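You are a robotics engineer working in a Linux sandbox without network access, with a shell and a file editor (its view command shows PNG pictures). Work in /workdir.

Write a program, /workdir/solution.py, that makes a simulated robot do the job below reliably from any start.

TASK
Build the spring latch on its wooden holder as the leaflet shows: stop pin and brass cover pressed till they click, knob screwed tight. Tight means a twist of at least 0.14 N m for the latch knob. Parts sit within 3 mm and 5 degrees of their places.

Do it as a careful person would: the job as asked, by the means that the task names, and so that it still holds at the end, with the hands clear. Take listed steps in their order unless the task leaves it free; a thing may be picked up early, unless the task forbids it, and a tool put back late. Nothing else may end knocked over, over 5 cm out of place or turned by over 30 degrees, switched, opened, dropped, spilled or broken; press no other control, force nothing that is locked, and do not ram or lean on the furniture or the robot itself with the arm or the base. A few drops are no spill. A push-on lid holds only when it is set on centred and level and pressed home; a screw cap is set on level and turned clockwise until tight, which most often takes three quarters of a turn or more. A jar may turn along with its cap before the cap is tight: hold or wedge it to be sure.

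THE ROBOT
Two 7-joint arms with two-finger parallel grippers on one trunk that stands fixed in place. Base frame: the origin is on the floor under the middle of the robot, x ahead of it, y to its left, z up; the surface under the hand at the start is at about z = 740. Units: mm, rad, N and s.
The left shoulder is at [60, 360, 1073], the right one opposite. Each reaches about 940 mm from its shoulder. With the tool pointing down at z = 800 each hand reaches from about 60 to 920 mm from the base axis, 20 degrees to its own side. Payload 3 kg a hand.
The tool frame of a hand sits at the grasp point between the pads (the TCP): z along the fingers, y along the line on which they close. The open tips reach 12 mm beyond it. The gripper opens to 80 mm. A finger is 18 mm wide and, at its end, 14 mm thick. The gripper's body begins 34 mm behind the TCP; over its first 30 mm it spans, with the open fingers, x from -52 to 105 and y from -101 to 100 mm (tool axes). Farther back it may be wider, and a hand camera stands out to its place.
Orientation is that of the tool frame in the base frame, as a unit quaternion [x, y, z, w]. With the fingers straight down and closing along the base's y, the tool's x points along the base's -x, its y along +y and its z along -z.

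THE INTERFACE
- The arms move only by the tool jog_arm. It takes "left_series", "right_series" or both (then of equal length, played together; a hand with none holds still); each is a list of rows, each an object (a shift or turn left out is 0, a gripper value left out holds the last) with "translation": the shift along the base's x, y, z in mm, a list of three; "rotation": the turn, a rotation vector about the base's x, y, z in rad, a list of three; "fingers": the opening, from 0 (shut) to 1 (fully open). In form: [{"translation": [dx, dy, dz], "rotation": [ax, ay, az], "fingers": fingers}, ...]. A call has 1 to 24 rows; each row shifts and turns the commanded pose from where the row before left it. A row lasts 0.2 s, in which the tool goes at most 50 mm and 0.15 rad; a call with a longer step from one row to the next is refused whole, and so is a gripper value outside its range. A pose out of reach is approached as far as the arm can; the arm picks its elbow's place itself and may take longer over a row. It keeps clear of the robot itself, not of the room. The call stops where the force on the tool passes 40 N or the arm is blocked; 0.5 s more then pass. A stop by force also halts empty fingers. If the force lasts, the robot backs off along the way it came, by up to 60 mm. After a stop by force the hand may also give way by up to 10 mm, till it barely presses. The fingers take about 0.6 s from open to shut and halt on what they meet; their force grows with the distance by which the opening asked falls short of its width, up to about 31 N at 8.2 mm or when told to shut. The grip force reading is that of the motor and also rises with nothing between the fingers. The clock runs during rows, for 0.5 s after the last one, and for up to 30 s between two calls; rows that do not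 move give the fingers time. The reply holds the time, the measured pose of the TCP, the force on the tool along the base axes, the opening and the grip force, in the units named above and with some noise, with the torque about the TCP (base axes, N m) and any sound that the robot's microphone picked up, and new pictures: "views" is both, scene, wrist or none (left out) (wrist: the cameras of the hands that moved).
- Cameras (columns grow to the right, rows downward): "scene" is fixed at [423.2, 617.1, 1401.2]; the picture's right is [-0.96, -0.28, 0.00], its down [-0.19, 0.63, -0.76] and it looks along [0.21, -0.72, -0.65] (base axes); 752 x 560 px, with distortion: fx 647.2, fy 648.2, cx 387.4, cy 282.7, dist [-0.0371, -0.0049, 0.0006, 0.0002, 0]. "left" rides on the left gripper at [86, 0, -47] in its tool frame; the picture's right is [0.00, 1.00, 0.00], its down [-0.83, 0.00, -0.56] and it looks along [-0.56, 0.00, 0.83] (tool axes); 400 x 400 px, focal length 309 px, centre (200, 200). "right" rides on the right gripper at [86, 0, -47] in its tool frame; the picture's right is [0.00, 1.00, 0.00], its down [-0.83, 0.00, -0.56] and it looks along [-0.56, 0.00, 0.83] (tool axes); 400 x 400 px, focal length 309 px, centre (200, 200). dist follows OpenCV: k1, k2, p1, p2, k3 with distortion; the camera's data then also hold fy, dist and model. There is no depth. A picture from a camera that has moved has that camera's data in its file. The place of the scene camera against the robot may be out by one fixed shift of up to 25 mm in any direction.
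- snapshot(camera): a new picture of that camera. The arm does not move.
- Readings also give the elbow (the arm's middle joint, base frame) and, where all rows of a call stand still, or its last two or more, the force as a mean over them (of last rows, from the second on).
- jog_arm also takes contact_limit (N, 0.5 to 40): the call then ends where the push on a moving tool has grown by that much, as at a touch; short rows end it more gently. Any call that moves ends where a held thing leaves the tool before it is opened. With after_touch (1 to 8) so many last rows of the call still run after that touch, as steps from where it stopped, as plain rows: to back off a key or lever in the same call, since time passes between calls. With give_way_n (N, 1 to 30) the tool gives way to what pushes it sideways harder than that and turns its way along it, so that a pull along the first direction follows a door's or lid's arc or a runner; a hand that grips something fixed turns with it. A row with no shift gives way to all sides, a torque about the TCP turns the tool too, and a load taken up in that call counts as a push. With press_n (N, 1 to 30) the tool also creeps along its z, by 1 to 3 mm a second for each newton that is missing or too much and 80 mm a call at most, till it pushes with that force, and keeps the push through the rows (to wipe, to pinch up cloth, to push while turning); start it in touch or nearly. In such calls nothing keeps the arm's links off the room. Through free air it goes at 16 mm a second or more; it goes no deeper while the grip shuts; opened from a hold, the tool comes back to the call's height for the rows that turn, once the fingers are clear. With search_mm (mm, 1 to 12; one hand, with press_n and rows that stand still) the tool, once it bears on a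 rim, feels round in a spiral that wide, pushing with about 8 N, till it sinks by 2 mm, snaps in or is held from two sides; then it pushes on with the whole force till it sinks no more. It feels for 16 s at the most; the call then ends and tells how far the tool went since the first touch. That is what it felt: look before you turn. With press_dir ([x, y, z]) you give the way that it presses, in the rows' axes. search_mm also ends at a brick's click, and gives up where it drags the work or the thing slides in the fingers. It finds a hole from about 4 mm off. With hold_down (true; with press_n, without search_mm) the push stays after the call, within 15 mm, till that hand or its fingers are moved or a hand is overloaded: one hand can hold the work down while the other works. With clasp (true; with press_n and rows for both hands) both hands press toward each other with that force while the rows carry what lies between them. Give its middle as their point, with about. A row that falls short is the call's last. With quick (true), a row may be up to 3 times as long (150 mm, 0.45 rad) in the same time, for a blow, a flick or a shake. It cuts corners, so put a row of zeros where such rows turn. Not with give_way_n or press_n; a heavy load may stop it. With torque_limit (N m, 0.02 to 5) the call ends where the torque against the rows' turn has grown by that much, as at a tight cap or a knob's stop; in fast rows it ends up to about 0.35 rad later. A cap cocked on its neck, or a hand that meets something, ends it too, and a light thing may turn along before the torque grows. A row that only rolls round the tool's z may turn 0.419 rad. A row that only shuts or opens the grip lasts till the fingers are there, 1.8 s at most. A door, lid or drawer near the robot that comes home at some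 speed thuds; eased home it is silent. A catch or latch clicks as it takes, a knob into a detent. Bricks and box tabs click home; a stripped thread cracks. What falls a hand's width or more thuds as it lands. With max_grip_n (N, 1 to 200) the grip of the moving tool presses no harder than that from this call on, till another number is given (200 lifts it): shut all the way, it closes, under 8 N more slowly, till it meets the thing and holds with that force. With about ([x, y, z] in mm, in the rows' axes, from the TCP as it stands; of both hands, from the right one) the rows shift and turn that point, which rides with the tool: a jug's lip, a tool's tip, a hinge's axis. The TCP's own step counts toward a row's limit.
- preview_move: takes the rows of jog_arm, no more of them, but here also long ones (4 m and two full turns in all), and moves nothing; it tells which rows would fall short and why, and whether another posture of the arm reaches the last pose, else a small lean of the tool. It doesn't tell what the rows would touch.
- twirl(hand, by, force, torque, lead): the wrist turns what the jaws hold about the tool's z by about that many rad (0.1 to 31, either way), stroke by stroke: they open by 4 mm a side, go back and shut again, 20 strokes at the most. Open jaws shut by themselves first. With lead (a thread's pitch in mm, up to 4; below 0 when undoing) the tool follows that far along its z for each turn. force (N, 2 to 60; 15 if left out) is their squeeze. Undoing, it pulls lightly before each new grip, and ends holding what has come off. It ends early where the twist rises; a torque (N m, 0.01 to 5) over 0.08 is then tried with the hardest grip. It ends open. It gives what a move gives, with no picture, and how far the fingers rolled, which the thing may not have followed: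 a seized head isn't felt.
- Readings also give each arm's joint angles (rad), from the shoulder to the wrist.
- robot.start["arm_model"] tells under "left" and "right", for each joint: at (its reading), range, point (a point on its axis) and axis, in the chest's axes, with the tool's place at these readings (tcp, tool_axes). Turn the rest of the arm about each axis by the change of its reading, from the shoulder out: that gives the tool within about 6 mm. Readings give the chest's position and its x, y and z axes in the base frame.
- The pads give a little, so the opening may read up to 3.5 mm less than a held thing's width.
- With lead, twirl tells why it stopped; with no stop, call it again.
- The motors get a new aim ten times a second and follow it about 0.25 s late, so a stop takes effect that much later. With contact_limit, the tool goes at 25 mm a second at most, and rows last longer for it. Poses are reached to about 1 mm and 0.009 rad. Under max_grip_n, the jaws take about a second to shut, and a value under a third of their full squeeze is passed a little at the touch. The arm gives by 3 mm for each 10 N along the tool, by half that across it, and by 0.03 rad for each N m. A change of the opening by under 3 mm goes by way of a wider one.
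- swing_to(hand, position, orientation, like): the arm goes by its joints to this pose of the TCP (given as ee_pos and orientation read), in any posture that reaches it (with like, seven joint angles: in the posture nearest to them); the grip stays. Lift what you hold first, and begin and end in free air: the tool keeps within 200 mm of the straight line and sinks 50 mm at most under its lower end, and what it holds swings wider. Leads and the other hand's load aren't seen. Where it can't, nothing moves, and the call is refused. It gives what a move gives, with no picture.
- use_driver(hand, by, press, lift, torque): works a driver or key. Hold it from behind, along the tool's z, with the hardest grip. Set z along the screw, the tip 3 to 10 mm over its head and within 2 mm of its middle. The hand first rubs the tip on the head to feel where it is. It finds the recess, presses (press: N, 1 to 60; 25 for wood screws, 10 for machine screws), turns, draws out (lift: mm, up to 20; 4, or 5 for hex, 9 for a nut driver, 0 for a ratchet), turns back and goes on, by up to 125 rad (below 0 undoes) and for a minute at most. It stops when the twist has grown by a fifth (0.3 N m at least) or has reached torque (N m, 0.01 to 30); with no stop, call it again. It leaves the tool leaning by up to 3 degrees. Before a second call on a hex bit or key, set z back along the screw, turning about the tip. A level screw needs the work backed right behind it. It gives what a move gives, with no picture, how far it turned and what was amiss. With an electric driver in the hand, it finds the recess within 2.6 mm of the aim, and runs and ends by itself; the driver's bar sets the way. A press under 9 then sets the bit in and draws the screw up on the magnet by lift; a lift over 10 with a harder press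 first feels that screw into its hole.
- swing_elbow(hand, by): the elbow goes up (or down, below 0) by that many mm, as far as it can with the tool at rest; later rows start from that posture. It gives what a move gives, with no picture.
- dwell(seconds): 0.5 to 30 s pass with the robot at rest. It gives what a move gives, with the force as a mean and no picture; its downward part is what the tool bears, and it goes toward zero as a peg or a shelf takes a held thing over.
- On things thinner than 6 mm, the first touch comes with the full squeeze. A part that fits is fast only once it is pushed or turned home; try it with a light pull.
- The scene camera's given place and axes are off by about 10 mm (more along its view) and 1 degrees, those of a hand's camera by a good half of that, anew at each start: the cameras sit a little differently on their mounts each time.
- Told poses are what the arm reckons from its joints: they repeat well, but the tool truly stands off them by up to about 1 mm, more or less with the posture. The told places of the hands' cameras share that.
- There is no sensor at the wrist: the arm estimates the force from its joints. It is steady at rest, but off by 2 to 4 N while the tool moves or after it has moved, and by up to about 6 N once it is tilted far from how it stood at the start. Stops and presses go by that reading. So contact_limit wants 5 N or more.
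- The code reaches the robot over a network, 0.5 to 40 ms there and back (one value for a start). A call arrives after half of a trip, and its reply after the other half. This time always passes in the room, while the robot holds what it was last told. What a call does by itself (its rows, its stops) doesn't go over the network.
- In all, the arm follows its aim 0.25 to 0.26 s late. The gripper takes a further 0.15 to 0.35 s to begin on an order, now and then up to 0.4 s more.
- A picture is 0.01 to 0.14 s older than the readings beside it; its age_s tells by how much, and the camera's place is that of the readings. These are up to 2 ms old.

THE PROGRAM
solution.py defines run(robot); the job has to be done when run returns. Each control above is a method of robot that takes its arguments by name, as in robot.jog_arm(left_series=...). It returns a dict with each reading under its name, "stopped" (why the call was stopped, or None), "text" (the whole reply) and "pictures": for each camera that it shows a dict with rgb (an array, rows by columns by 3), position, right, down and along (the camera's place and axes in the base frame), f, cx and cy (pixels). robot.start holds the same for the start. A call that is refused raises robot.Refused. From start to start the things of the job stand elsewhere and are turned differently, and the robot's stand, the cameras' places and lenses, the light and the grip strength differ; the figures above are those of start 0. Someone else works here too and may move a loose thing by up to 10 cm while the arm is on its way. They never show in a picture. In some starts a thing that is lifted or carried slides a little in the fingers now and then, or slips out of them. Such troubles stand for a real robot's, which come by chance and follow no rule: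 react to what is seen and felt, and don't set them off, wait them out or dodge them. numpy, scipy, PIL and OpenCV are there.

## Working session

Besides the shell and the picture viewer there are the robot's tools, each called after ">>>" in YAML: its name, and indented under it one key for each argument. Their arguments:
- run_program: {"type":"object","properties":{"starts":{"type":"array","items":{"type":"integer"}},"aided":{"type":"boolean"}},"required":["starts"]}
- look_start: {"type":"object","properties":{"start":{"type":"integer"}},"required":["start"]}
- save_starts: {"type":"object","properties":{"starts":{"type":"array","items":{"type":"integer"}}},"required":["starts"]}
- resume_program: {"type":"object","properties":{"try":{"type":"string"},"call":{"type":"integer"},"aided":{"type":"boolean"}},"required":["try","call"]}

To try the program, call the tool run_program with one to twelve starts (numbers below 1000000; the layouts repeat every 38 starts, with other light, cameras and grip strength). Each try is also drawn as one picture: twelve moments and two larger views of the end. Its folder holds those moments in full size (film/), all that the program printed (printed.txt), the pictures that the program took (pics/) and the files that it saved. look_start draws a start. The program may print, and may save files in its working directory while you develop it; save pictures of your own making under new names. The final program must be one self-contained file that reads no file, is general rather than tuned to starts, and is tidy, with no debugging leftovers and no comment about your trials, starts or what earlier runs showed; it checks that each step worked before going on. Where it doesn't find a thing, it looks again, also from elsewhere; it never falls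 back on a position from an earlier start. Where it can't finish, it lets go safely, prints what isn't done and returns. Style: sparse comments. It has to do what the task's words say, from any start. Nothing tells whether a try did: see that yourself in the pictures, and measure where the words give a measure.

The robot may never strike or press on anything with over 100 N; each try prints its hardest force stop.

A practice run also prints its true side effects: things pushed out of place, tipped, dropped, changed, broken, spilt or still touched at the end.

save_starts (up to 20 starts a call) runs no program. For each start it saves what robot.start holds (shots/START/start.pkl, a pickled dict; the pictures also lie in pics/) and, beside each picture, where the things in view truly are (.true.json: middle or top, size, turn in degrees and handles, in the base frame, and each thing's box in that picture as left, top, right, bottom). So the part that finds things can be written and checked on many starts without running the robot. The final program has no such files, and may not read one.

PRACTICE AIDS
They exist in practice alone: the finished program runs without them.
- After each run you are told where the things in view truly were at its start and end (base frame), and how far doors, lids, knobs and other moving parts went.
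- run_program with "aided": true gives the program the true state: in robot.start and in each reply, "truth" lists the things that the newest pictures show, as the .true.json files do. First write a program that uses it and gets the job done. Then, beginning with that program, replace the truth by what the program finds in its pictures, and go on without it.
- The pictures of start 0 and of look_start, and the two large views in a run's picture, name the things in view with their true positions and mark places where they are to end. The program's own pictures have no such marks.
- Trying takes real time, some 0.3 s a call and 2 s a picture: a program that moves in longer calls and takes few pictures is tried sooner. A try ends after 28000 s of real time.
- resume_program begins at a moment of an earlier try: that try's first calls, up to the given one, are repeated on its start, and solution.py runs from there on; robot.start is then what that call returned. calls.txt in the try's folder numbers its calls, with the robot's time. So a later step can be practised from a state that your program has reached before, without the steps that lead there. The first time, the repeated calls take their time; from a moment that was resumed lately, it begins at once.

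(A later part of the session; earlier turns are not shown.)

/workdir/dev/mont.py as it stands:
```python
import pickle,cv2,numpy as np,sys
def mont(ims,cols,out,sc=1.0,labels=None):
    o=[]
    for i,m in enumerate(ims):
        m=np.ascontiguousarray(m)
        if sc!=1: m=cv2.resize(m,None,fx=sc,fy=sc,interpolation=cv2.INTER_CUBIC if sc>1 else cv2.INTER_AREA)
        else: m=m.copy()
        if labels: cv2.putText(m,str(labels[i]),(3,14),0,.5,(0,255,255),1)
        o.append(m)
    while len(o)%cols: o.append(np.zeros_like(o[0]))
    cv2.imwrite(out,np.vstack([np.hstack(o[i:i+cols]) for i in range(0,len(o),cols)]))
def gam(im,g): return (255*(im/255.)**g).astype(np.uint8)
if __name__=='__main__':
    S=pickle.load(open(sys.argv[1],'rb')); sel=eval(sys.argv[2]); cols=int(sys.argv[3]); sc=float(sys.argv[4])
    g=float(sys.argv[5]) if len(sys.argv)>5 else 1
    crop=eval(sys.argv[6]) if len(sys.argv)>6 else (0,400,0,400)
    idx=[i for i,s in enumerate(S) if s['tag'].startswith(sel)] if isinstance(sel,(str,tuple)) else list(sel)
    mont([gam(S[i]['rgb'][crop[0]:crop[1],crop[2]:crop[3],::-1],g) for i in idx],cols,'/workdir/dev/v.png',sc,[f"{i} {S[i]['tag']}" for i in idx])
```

>>> run_program:
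  starts: [0,1,2,3,4,5,6,7,8,9,10,11]
  aided: true

```text
start 0: the program ran to its end; ended at 8 s after 4 calls; force stops 0; side effects: none; picture: runs/008_start0/film.png
truly, at the start (base frame, mm): latch plate middle [791.0, 122.0, 749.0], turned 50.0 degrees; nylon guide middle [746.0, 233.0, 753.0], turned -151.0 degrees; nylon guide middle [718.0, -124.0, 753.0], turned 13.0 degrees; coil spring middle [835.0, -35.0, 751.0], turned 177.0 degrees; latch bar middle [605.0, -57.0, 746.0], turned 77.0 degrees; brass cover middle [718.0, -231.0, 754.0], turned -152.0 degrees; latch knob middle [518.0, -52.0, 760.0], turned 59.0 degrees; stop pin middle [590.0, 84.0, 750.0], turned -145.0 degrees; knob board middle [570.0, -215.0, 749.0], turned -90.0 degrees; rubber buffer middle [640.0, 349.0, 769.0], turned -90.0 degrees; axle washer middle [690.0, 349.0, 770.0], turned -90.0 degrees; nylon wheel middle [548.0, 350.0, 749.0], turned -90.0 degrees; brass bush middle [740.0, 349.0, 773.0], turned -90.0 degrees; rubber buffer middle [640.0, 401.0, 769.0], turned -90.0 degrees; axle washer middle [690.0, 401.0, 770.0], turned -90.0 degrees; axle bolt middle [790.0, 349.0, 765.0], turned -70.0 degrees
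truly, at the end (base frame, mm): latch plate middle [791.0, 122.0, 749.0], turned 50.0 degrees; nylon guide middle [746.0, 233.0, 753.0], turned -151.0 degrees; nylon guide middle [718.0, -124.0, 753.0], turned 13.0 degrees; coil spring middle [835.0, -35.0, 751.0], turned 177.0 degrees; latch bar middle [605.0, -57.0, 746.0], turned 77.0 degrees; brass cover middle [718.0, -231.0, 754.0], turned -152.0 degrees; latch knob middle [518.0, -52.0, 760.0], turned 59.0 degrees; stop pin middle [590.0, 84.0, 750.0], turned -145.0 degrees; axle washer middle [690.0, 349.0, 770.0], turned -90.0 degrees; rubber buffer middle [640.0, 349.0, 769.0], turned -90.0 degrees; brass bush middle [740.0, 349.0, 773.0], turned -90.0 degrees; axle washer middle [690.0, 401.0, 770.0], turned -90.0 degrees; rubber buffer middle [640.0, 401.0, 769.0], turned -90.0 degrees; brass bush middle [740.0, 401.0, 773.0], turned -90.0 degrees; axle bolt middle [790.0, 349.0, 765.0], turned -70.0 degrees; axle board middle [715.0, 375.0, 756.0], turned -90.0 degrees

start 1: the program ran to its end; ended at 8 s after 4 calls; force stops 0; side effects: none; picture: runs/008_start1/film.png
truly, at the start (base frame, mm): latch plate middle [784.0, 175.0, 749.0], turned -27.0 degrees; nylon guide middle [671.0, -25.0, 753.0], turned 85.0 degrees; nylon guide middle [561.0, -55.0, 753.0], turned -88.0 degrees; coil spring middle [655.0, 92.0, 751.0], turned 180.0 degrees; latch bar middle [635.0, 207.0, 746.0], turned -96.0 degrees; brass cover middle [735.0, -96.0, 754.0], turned -151.0 degrees; latch knob middle [823.0, -90.0, 760.0], turned -79.0 degrees; stop pin middle [540.0, -187.0, 750.0], turned 12.0 degrees; knob board middle [620.0, -165.0, 749.0], turned -90.0 degrees; nylon wheel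 middle [598.0, 400.0, 749.0], turned -90.0 degrees; rubber buffer middle [690.0, 399.0, 769.0], turned -90.0 degrees; rubber buffer middle [690.0, 451.0, 769.0], turned -90.0 degrees; axle washer middle [740.0, 399.0, 770.0], turned -90.0 degrees; nylon wheel middle [590.0, 495.0, 749.0], turned -90.0 degrees; axle washer middle [740.0, 451.0, 770.0], turned -90.0 degrees; brass bush middle [790.0, 399.0, 773.0], turned -90.0 degrees
truly, at the end (base frame, mm): latch plate middle [784.0, 175.0, 749.0], turned -27.0 degrees; nylon guide middle [671.0, -25.0, 753.0], turned 85.0 degrees; nylon guide middle [561.0, -55.0, 753.0], turned -88.0 degrees; coil spring middle [655.0, 92.0, 751.0], turned 180.0 degrees; latch bar middle [635.0, 207.0, 746.0], turned -96.0 degrees; brass cover middle [735.0, -96.0, 754.0], turned -151.0 degrees; latch knob middle [823.0, -90.0, 760.0], turned -79.0 degrees; stop pin middle [540.0, -187.0, 750.0], turned 12.0 degrees; rubber buffer middle [690.0, 399.0, 769.0], turned -90.0 degrees; axle washer middle [740.0, 399.0, 770.0], turned -90.0 degrees; knob board middle [620.0, -165.0, 749.0], turned -90.0 degrees; brass bush middle [790.0, 399.0, 773.0], turned -90.0 degrees; rubber buffer middle [690.0, 451.0, 769.0], turned -90.0 degrees; nylon wheel middle [598.0, 400.0, 749.0], turned -90.0 degrees; axle washer middle [740.0, 451.0, 770.0], turned -90.0 degrees; axle board middle [765.0, 425.0, 756.0], turned -90.0 degrees

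start 2: the program ran to its end; ended at 8 s after 4 calls; force stops 0; side effects: none; picture: runs/008_start2/film.png
truly, at the start (base frame, mm): latch plate middle [662.0, 231.0, 749.0], turned -63.0 degrees; nylon guide middle [542.0, 81.0, 753.0], turned -19.0 degrees; nylon guide middle [553.0, 149.0, 753.0], turned 76.0 degrees; coil spring middle [502.0, 244.0, 751.0], turned -20.0 degrees; latch bar middle [614.0, -54.0, 746.0], turned 163.0 degrees; brass cover middle [755.0, -56.0, 754.0], turned 93.0 degrees; latch knob middle [751.0, 112.0, 760.0], turned -63.0 degrees; stop pin middle [460.0, -22.0, 750.0], turned -117.0 degrees; nylon wheel middle [498.0, 400.0, 749.0], turned -90.0 degrees; rubber buffer middle [590.0, 399.0, 769.0], turned -90.0 degrees; rubber buffer middle [590.0, 451.0, 769.0], turned -90.0 degrees; axle washer middle [640.0, 399.0, 770.0], turned -90.0 degrees; nylon wheel middle [490.0, 495.0, 749.0], turned -90.0 degrees; axle washer middle [640.0, 451.0, 770.0], turned -90.0 degrees; knob board middle [520.0, -165.0, 749.0], turned -90.0 degrees; brass bush middle [690.0, 399.0, 773.0], turned -90.0 degrees
truly, at the end (base frame, mm): latch plate middle [662.0, 231.0, 749.0], turned -63.0 degrees; nylon guide middle [542.0, 81.0, 753.0], turned -19.0 degrees; nylon guide middle [553.0, 149.0, 753.0], turned 76.0 degrees; coil spring middle [502.0, 244.0, 751.0], turned -20.0 degrees; latch bar middle [614.0, -54.0, 746.0], turned 163.0 degrees; brass cover middle [755.0, -56.0, 754.0], turned 93.0 degrees; latch knob middle [751.0, 112.0, 760.0], turned -63.0 degrees; stop pin middle [460.0, -22.0, 750.0], turned -117.0 degrees; brass bush middle [690.0, 399.0, 773.0], turned -90.0 degrees; axle washer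 middle [640.0, 399.0, 770.0], turned -90.0 degrees; axle bolt middle [740.0, 399.0, 765.0], turned -70.0 degrees; rubber buffer middle [590.0, 399.0, 769.0], turned -90.0 degrees; brass bush middle [690.0, 451.0, 773.0], turned -90.0 degrees; axle washer middle [640.0, 451.0, 770.0], turned -90.0 degrees; axle board middle [665.0, 425.0, 756.0], turned -90.0 degrees; axle bolt middle [740.0, 451.0, 765.0], turned -90.0 degrees

start 3: the program ran to its end; ended at 8 s after 4 calls; force stops 0; side effects: none; picture: runs/008_start3/film.png
truly, at the start (base frame, mm): latch plate middle [706.0, 158.0, 749.0], turned -106.0 degrees; nylon guide middle [574.0, 128.0, 753.0], turned 89.0 degrees; nylon guide middle [535.0, 61.0, 753.0], turned 79.0 degrees; coil spring middle [766.0, 277.0, 751.0], turned 160.0 degrees; latch bar middle [472.0, 172.0, 746.0], turned -90.0 degrees; brass cover middle [489.0, 15.0, 754.0], turned -4.0 degrees; latch knob middle [715.0, -82.0, 760.0], turned -170.0 degrees; stop pin middle [507.0, 142.0, 750.0], turned 46.0 degrees; rubber buffer middle [590.0, 349.0, 769.0], turned -90.0 degrees; nylon wheel middle [498.0, 350.0, 749.0], turned -90.0 degrees; rubber buffer middle [590.0, 401.0, 769.0], turned -90.0 degrees; axle washer middle [640.0, 349.0, 770.0], turned -90.0 degrees; axle washer middle [640.0, 401.0, 770.0], turned -90.0 degrees; knob board middle [520.0, -215.0, 749.0], turned -90.0 degrees; brass bush middle [690.0, 349.0, 773.0], turned -90.0 degrees; nylon wheel middle [490.0, 445.0, 749.0], turned -90.0 degrees
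truly, at the end (base frame, mm): latch plate middle [706.0, 158.0, 749.0], turned -106.0 degrees; nylon guide middle [574.0, 128.0, 753.0], turned 89.0 degrees; nylon guide middle [535.0, 61.0, 753.0], turned 79.0 degrees; coil spring middle [766.0, 277.0, 751.0], turned 160.0 degrees; latch bar middle [472.0, 172.0, 746.0], turned -90.0 degrees; brass cover middle [489.0, 15.0, 754.0], turned -4.0 degrees; latch knob middle [715.0, -82.0, 760.0], turned -170.0 degrees; stop pin middle [507.0, 142.0, 750.0], turned 46.0 degrees; brass bush middle [690.0, 349.0, 773.0], turned -90.0 degrees; axle washer middle [640.0, 349.0, 770.0], turned -90.0 degrees; axle bolt middle [740.0, 349.0, 765.0], turned -70.0 degrees; brass bush middle [690.0, 401.0, 773.0], turned -90.0 degrees; rubber buffer middle [590.0, 349.0, 769.0], turned -90.0 degrees; axle washer middle [640.0, 401.0, 770.0], turned -90.0 degrees; axle bolt middle [740.0, 401.0, 765.0], turned -90.0 degrees; axle board middle [665.0, 375.0, 756.0], turned -90.0 degrees

start 4: the program ran to its end; ended at 8 s after 4 calls; force stops 0; side effects: none; picture: runs/008_start4/film.png
truly, at the start (base frame, mm): latch plate middle [791.0, 327.0, 749.0], turned -76.0 degrees; nylon guide middle [647.0, 351.0, 753.0], turned 170.0 degrees; nylon guide middle [670.0, 210.0, 753.0], turned 82.0 degrees; coil spring middle [857.0, -1.0, 751.0], turned -91.0 degrees; latch bar middle [810.0, 225.0, 746.0], turned -3.0 degrees; brass cover middle [724.0, -92.0, 754.0], turned -120.0 degrees; latch knob middle [533.0, 23.0, 760.0], turned -116.0 degrees; stop pin middle [589.0, 42.0, 750.0], turned -42.0 degrees; knob board middle [620.0, -115.0, 749.0], turned -90.0 degrees; nylon wheel middle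 [598.0, 450.0, 749.0], turned -90.0 degrees; rubber buffer middle [690.0, 449.0, 769.0], turned -90.0 degrees; rubber buffer middle [690.0, 501.0, 769.0], turned -90.0 degrees; axle washer middle [740.0, 449.0, 770.0], turned -90.0 degrees; nylon wheel middle [590.0, 545.0, 749.0], turned -90.0 degrees; axle washer middle [740.0, 501.0, 770.0], turned -90.0 degrees; brass bush middle [790.0, 449.0, 773.0], turned -90.0 degrees
truly, at the end (base frame, mm): latch plate middle [791.0, 327.0, 749.0], turned -76.0 degrees; nylon guide middle [647.0, 351.0, 753.0], turned 170.0 degrees; nylon guide middle [670.0, 210.0, 753.0], turned 82.0 degrees; coil spring middle [857.0, -1.0, 751.0], turned -91.0 degrees; latch bar middle [810.0, 225.0, 746.0], turned -3.0 degrees; brass cover middle [724.0, -92.0, 754.0], turned -120.0 degrees; latch knob middle [533.0, 23.0, 760.0], turned -116.0 degrees; stop pin middle [589.0, 42.0, 750.0], turned -42.0 degrees; knob board middle [620.0, -115.0, 749.0], turned -90.0 degrees; rubber buffer middle [690.0, 449.0, 769.0], turned -90.0 degrees; axle washer middle [740.0, 449.0, 770.0], turned -90.0 degrees; brass bush middle [790.0, 449.0, 773.0], turned -90.0 degrees; nylon wheel middle [598.0, 450.0, 749.0], turned -90.0 degrees; rubber buffer middle [690.0, 501.0, 769.0], turned -90.0 degrees; axle washer middle [740.0, 501.0, 770.0], turned -90.0 degrees; axle board middle [765.0, 475.0, 756.0], turned -90.0 degrees

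start 5: the program ran to its end; ended at 9 s after 4 calls; force stops 0; side effects: none; picture: runs/008_start5/film.png
truly, at the start (base frame, mm): latch plate middle [722.0, 49.0, 749.0], turned -94.0 degrees; nylon guide middle [420.0, 22.0, 753.0], turned -137.0 degrees; nylon guide middle [424.0, -110.0, 753.0], turned 6.0 degrees; coil spring middle [451.0, 77.0, 751.0], turned 3.0 degrees; latch bar middle [670.0, -246.0, 746.0], turned -119.0 degrees; brass cover middle [541.0, -76.0, 754.0], turned -98.0 degrees; latch knob middle [582.0, -318.0, 760.0], turned 118.0 degrees; stop pin middle [665.0, -385.0, 750.0], turned -151.0 degrees; knob board middle [520.0, -315.0, 749.0], turned -90.0 degrees; rubber buffer middle [590.0, 249.0, 769.0], turned -90.0 degrees; nylon wheel middle [498.0, 250.0, 749.0], turned -90.0 degrees; axle washer middle [640.0, 249.0, 770.0], turned -90.0 degrees; rubber buffer middle [590.0, 301.0, 769.0], turned -90.0 degrees; brass bush middle [690.0, 249.0, 773.0], turned -90.0 degrees; axle washer middle [640.0, 301.0, 770.0], turned -90.0 degrees; axle board middle [665.0, 275.0, 756.0], turned -90.0 degrees
truly, at the end (base frame, mm): latch plate middle [722.0, 49.0, 749.0], turned -94.0 degrees; nylon guide middle [420.0, 22.0, 753.0], turned -137.0 degrees; nylon guide middle [424.0, -110.0, 753.0], turned 6.0 degrees; coil spring middle [451.0, 77.0, 751.0], turned 3.0 degrees; latch bar middle [670.0, -246.0, 746.0], turned -119.0 degrees; brass cover middle [541.0, -76.0, 754.0], turned -98.0 degrees; latch knob middle [582.0, -318.0, 760.0], turned 118.0 degrees; stop pin middle [665.0, -385.0, 750.0], turned -151.0 degrees; brass bush middle [690.0, 301.0, 773.0], turned -90.0 degrees; brass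 bush middle [690.0, 249.0, 773.0], turned -90.0 degrees; axle washer middle [640.0, 301.0, 770.0], turned -90.0 degrees; axle bolt middle [740.0, 301.0, 765.0], turned -90.0 degrees; axle washer middle [640.0, 249.0, 770.0], turned -90.0 degrees; axle bolt middle [740.0, 249.0, 765.0], turned -70.0 degrees; rubber buffer middle [590.0, 301.0, 769.0], turned -90.0 degrees; rubber buffer middle [590.0, 249.0, 769.0], turned -90.0 degrees

start 6: the program ran to its end; ended at 8 s after 4 calls; force stops 0; side effects: none; picture: runs/008_start6/film.png
truly, at the start (base frame, mm): latch plate middle [664.0, 232.0, 749.0], turned 161.0 degrees; nylon guide middle [628.0, 50.0, 753.0], turned 105.0 degrees; nylon guide middle [414.0, 191.0, 753.0], turned -150.0 degrees; coil spring middle [553.0, 175.0, 751.0], turned 84.0 degrees; latch bar middle [663.0, 129.0, 746.0], turned 167.0 degrees; brass cover middle [695.0, -178.0, 754.0], turned -164.0 degrees; latch knob middle [616.0, -261.0, 760.0], turned 130.0 degrees; stop pin middle [411.0, 77.0, 750.0], turned -93.0 degrees; rubber buffer middle [540.0, 349.0, 769.0], turned -90.0 degrees; axle washer middle [590.0, 349.0, 770.0], turned -90.0 degrees; rubber buffer middle [540.0, 401.0, 769.0], turned -90.0 degrees; nylon wheel middle [448.0, 350.0, 749.0], turned -90.0 degrees; axle washer middle [590.0, 401.0, 770.0], turned -90.0 degrees; brass bush middle [640.0, 349.0, 773.0], turned -90.0 degrees; brass bush middle [640.0, 401.0, 773.0], turned -90.0 degrees; axle board middle [615.0, 375.0, 756.0], turned -90.0 degrees
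truly, at the end (base frame, mm): latch plate middle [664.0, 232.0, 749.0], turned 161.0 degrees; nylon guide middle [628.0, 50.0, 753.0], turned 105.0 degrees; nylon guide middle [414.0, 191.0, 753.0], turned -150.0 degrees; coil spring middle [553.0, 175.0, 751.0], turned 84.0 degrees; latch bar middle [663.0, 129.0, 746.0], turned 167.0 degrees; brass cover middle [695.0, -178.0, 754.0], turned -164.0 degrees; latch knob middle [616.0, -261.0, 760.0], turned 130.0 degrees; stop pin middle [411.0, 77.0, 750.0], turned -93.0 degrees; brass bush middle [640.0, 349.0, 773.0], turned -90.0 degrees; axle bolt middle [690.0, 349.0, 765.0], turned -70.0 degrees; brass bush middle [640.0, 401.0, 773.0], turned -90.0 degrees; axle washer middle [590.0, 349.0, 770.0], turned -90.0 degrees; axle bolt middle [690.0, 401.0, 765.0], turned -90.0 degrees; axle washer middle [590.0, 401.0, 770.0], turned -90.0 degrees; axle board middle [615.0, 375.0, 756.0], turned -90.0 degrees; rubber buffer middle [540.0, 349.0, 769.0], turned -90.0 degrees

start 7: the program ran to its end; ended at 8 s after 4 calls; force stops 0; side effects: none; picture: runs/008_start7/film.png
truly, at the start (base frame, mm): latch plate middle [734.0, 159.0, 749.0], turned 17.0 degrees; nylon guide middle [496.0, 25.0, 753.0], turned -66.0 degrees; nylon guide middle [489.0, 209.0, 753.0], turned -133.0 degrees; coil spring middle [567.0, 70.0, 751.0], turned 102.0 degrees; latch bar middle [623.0, 264.0, 746.0], turned -80.0 degrees; brass cover middle [702.0, -140.0, 754.0], turned -32.0 degrees; latch knob middle [526.0, -71.0, 760.0], turned -63.0 degrees; stop pin middle [612.0, -239.0, 750.0], turned 132.0 degrees; rubber buffer middle [640.0, 399.0, 769.0], turned -90.0 degrees; axle washer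 middle [690.0, 399.0, 770.0], turned -90.0 degrees; nylon wheel middle [548.0, 400.0, 749.0], turned -90.0 degrees; rubber buffer middle [640.0, 451.0, 769.0], turned -90.0 degrees; axle washer middle [690.0, 451.0, 770.0], turned -90.0 degrees; brass bush middle [740.0, 399.0, 773.0], turned -90.0 degrees; axle board middle [715.0, 425.0, 756.0], turned -90.0 degrees; brass bush middle [740.0, 451.0, 773.0], turned -90.0 degrees
truly, at the end (base frame, mm): latch plate middle [734.0, 159.0, 749.0], turned 17.0 degrees; nylon guide middle [496.0, 25.0, 753.0], turned -66.0 degrees; nylon guide middle [489.0, 209.0, 753.0], turned -133.0 degrees; coil spring middle [567.0, 70.0, 751.0], turned 102.0 degrees; latch bar middle [623.0, 264.0, 746.0], turned -80.0 degrees; brass cover middle [702.0, -140.0, 754.0], turned -32.0 degrees; latch knob middle [526.0, -71.0, 760.0], turned -63.0 degrees; stop pin middle [612.0, -239.0, 750.0], turned 132.0 degrees; axle washer middle [690.0, 399.0, 770.0], turned -90.0 degrees; rubber buffer middle [640.0, 399.0, 769.0], turned -90.0 degrees; brass bush middle [740.0, 399.0, 773.0], turned -90.0 degrees; axle bolt middle [790.0, 399.0, 765.0], turned -70.0 degrees; knob board middle [570.0, -165.0, 749.0], turned -90.0 degrees; axle washer middle [690.0, 451.0, 770.0], turned -90.0 degrees; rubber buffer middle [640.0, 451.0, 769.0], turned -90.0 degrees; brass bush middle [740.0, 451.0, 773.0], turned -90.0 degrees

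start 8: the program ran to its end; ended at 8 s after 4 calls; force stops 0; side effects: none; picture: runs/008_start8/film.png
truly, at the start (base frame, mm): latch plate middle [736.0, 143.0, 749.0], turned 103.0 degrees; nylon guide middle [463.0, 153.0, 753.0], turned -145.0 degrees; nylon guide middle [461.0, 84.0, 753.0], turned -122.0 degrees; coil spring middle [599.0, 234.0, 751.0], turned 116.0 degrees; latch bar middle [576.0, 47.0, 746.0], turned -136.0 degrees; brass cover middle [695.0, -163.0, 754.0], turned 64.0 degrees; latch knob middle [470.0, -48.0, 760.0], turned -95.0 degrees; stop pin middle [575.0, -88.0, 750.0], turned -170.0 degrees; knob board middle [520.0, -215.0, 749.0], turned -90.0 degrees; axle washer middle [640.0, 349.0, 770.0], turned -90.0 degrees; rubber buffer middle [590.0, 349.0, 769.0], turned -90.0 degrees; brass bush middle [690.0, 349.0, 773.0], turned -90.0 degrees; axle bolt middle [740.0, 349.0, 765.0], turned -70.0 degrees; axle washer middle [640.0, 401.0, 770.0], turned -90.0 degrees; rubber buffer middle [590.0, 401.0, 769.0], turned -90.0 degrees; brass bush middle [690.0, 401.0, 773.0], turned -90.0 degrees
truly, at the end (base frame, mm): latch plate middle [736.0, 143.0, 749.0], turned 103.0 degrees; nylon guide middle [463.0, 153.0, 753.0], turned -145.0 degrees; nylon guide middle [461.0, 84.0, 753.0], turned -122.0 degrees; coil spring middle [599.0, 234.0, 751.0], turned 116.0 degrees; latch bar middle [576.0, 47.0, 746.0], turned -136.0 degrees; brass cover middle [695.0, -163.0, 754.0], turned 64.0 degrees; latch knob middle [470.0, -48.0, 760.0], turned -95.0 degrees; stop pin middle [575.0, -88.0, 750.0], turned -170.0 degrees; brass bush middle [690.0, 349.0, 773.0], turned -90.0 degrees; axle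 washer middle [640.0, 349.0, 770.0], turned -90.0 degrees; axle bolt middle [740.0, 349.0, 765.0], turned -70.0 degrees; brass bush middle [690.0, 401.0, 773.0], turned -90.0 degrees; rubber buffer middle [590.0, 349.0, 769.0], turned -90.0 degrees; axle washer middle [640.0, 401.0, 770.0], turned -90.0 degrees; axle bolt middle [740.0, 401.0, 765.0], turned -90.0 degrees; axle board middle [665.0, 375.0, 756.0], turned -90.0 degrees

start 9: the program ran to its end; ended at 8 s after 4 calls; force stops 0; side effects: none; picture: runs/008_start9/film.png
truly, at the start (base frame, mm): latch plate middle [838.0, 3.0, 749.0], turned -72.0 degrees; nylon guide middle [572.0, 39.0, 753.0], turned -21.0 degrees; nylon guide middle [716.0, -250.0, 753.0], turned 164.0 degrees; coil spring middle [694.0, -39.0, 751.0], turned 91.0 degrees; latch bar middle [598.0, -84.0, 746.0], turned 70.0 degrees; brass cover middle [631.0, -215.0, 754.0], turned -13.0 degrees; latch knob middle [706.0, 26.0, 760.0], turned -120.0 degrees; stop pin middle [844.0, -199.0, 750.0], turned -143.0 degrees; knob board middle [620.0, -315.0, 749.0], turned -90.0 degrees; rubber buffer middle [690.0, 249.0, 769.0], turned -90.0 degrees; axle washer middle [740.0, 249.0, 770.0], turned -90.0 degrees; nylon wheel middle [598.0, 250.0, 749.0], turned -90.0 degrees; rubber buffer middle [690.0, 301.0, 769.0], turned -90.0 degrees; brass bush middle [790.0, 249.0, 773.0], turned -90.0 degrees; axle washer middle [740.0, 301.0, 770.0], turned -90.0 degrees; axle board middle [765.0, 275.0, 756.0], turned -90.0 degrees
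truly, at the end (base frame, mm): latch plate middle [838.0, 3.0, 749.0], turned -72.0 degrees; nylon guide middle [572.0, 39.0, 753.0], turned -21.0 degrees; nylon guide middle [716.0, -250.0, 753.0], turned 164.0 degrees; coil spring middle [694.0, -39.0, 751.0], turned 91.0 degrees; latch bar middle [598.0, -84.0, 746.0], turned 70.0 degrees; brass cover middle [631.0, -215.0, 754.0], turned -13.0 degrees; latch knob middle [706.0, 26.0, 760.0], turned -120.0 degrees; stop pin middle [844.0, -199.0, 750.0], turned -143.0 degrees; rubber buffer middle [690.0, 301.0, 769.0], turned -90.0 degrees; rubber buffer middle [690.0, 249.0, 769.0], turned -90.0 degrees; axle washer middle [740.0, 301.0, 770.0], turned -90.0 degrees; axle washer middle [740.0, 249.0, 770.0], turned -90.0 degrees; brass bush middle [790.0, 301.0, 773.0], turned -90.0 degrees; brass bush middle [790.0, 249.0, 773.0], turned -90.0 degrees; nylon wheel middle [598.0, 250.0, 749.0], turned -90.0 degrees; nylon wheel middle [590.0, 345.0, 749.0], turned -90.0 degrees

start 10: the program ran to its end; ended at 8 s after 4 calls; force stops 0; side effects: none; picture: runs/008_start10/film.png
truly, at the start (base frame, mm): latch plate middle [763.0, 77.0, 749.0], turned 110.0 degrees; nylon guide middle [717.0, -37.0, 753.0], turned -36.0 degrees; nylon guide middle [595.0, 72.0, 753.0], turned 125.0 degrees; coil spring middle [647.0, -25.0, 751.0], turned 26.0 degrees; latch bar middle [551.0, -80.0, 746.0], turned 78.0 degrees; brass cover middle [776.0, -243.0, 754.0], turned 76.0 degrees; latch knob middle [669.0, -233.0, 760.0], turned -74.0 degrees; stop pin middle [895.0, -213.0, 750.0], turned -148.0 degrees; rubber buffer middle [690.0, 249.0, 769.0], turned -90.0 degrees; nylon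 wheel middle [598.0, 250.0, 749.0], turned -90.0 degrees; rubber buffer middle [690.0, 301.0, 769.0], turned -90.0 degrees; axle washer middle [740.0, 249.0, 770.0], turned -90.0 degrees; knob board middle [620.0, -315.0, 749.0], turned -90.0 degrees; axle washer middle [740.0, 301.0, 770.0], turned -90.0 degrees; nylon wheel middle [590.0, 345.0, 749.0], turned -90.0 degrees; brass bush middle [790.0, 249.0, 773.0], turned -90.0 degrees
truly, at the end (base frame, mm): latch plate middle [763.0, 77.0, 749.0], turned 110.0 degrees; nylon guide middle [717.0, -37.0, 753.0], turned -36.0 degrees; nylon guide middle [595.0, 72.0, 753.0], turned 125.0 degrees; coil spring middle [647.0, -25.0, 751.0], turned 26.0 degrees; latch bar middle [551.0, -80.0, 746.0], turned 78.0 degrees; brass cover middle [776.0, -243.0, 754.0], turned 76.0 degrees; latch knob middle [669.0, -233.0, 760.0], turned -74.0 degrees; stop pin middle [895.0, -213.0, 750.0], turned -148.0 degrees; rubber buffer middle [690.0, 301.0, 769.0], turned -90.0 degrees; rubber buffer middle [690.0, 249.0, 769.0], turned -90.0 degrees; axle washer middle [740.0, 301.0, 770.0], turned -90.0 degrees; axle washer middle [740.0, 249.0, 770.0], turned -90.0 degrees; brass bush middle [790.0, 301.0, 773.0], turned -90.0 degrees; brass bush middle [790.0, 249.0, 773.0], turned -90.0 degrees; nylon wheel middle [598.0, 250.0, 749.0], turned -90.0 degrees; nylon wheel middle [590.0, 345.0, 749.0], turned -90.0 degrees

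start 11: the program ran to its end; ended at 8 s after 4 calls; force stops 0; side effects: none; picture: runs/008_start11/film.png
truly, at the start (base frame, mm): latch plate middle [729.0, 268.0, 749.0], turned 56.0 degrees; nylon guide middle [812.0, 133.0, 753.0], turned 125.0 degrees; nylon guide middle [651.0, 51.0, 753.0], turned 32.0 degrees; coil spring middle [591.0, 78.0, 751.0], turned -93.0 degrees; latch bar middle [495.0, 316.0, 746.0], turned 106.0 degrees; brass cover middle [700.0, -46.0, 754.0], turned 2.0 degrees; latch knob middle [606.0, 280.0, 760.0], turned 89.0 degrees; stop pin middle [820.0, -189.0, 750.0], turned -162.0 degrees; knob board middle [570.0, -115.0, 749.0], turned -90.0 degrees; nylon wheel middle [548.0, 450.0, 749.0], turned -90.0 degrees; rubber buffer middle [640.0, 449.0, 769.0], turned -90.0 degrees; nylon wheel middle [540.0, 545.0, 749.0], turned -90.0 degrees; rubber buffer middle [640.0, 501.0, 769.0], turned -90.0 degrees; axle washer middle [690.0, 449.0, 770.0], turned -90.0 degrees; axle washer middle [690.0, 501.0, 770.0], turned -90.0 degrees; brass bush middle [740.0, 449.0, 773.0], turned -90.0 degrees
truly, at the end (base frame, mm): latch plate middle [729.0, 268.0, 749.0], turned 56.0 degrees; nylon guide middle [812.0, 133.0, 753.0], turned 125.0 degrees; nylon guide middle [651.0, 51.0, 753.0], turned 32.0 degrees; coil spring middle [591.0, 78.0, 751.0], turned -93.0 degrees; latch bar middle [495.0, 316.0, 746.0], turned 106.0 degrees; brass cover middle [700.0, -46.0, 754.0], turned 2.0 degrees; latch knob middle [606.0, 280.0, 760.0], turned 89.0 degrees; stop pin middle [820.0, -189.0, 750.0], turned -162.0 degrees; knob board middle [570.0, -115.0, 749.0], turned -90.0 degrees; axle washer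 middle [690.0, 449.0, 770.0], turned -90.0 degrees; rubber buffer middle [640.0, 449.0, 769.0], turned -90.0 degrees; brass bush middle [740.0, 449.0, 773.0], turned -90.0 degrees; axle bolt middle [790.0, 449.0, 765.0], turned -70.0 degrees; axle board middle [715.0, 475.0, 756.0], turned -90.0 degrees; rubber buffer middle [640.0, 501.0, 769.0], turned -90.0 degrees; nylon wheel middle [548.0, 450.0, 749.0], turned -90.0 degrees
```

```bash
cd /workdir
python3 - <<'E'
import pickle,sys
sys.path.insert(0,'/workdir/dev')
from mont import *
ims=[]
for s in (4,9):
    S=pickle.load(open(f'/workdir/runs/008_start{s}/shots.pkl','rb'))
    ims+=[S[i]['rgb'][:,:,::-1] for i in (3,1,2,0,5,7,4,6)]
mont(ims,4,'/workdir/dev/v.png')
E
```

```text
(no output)
```

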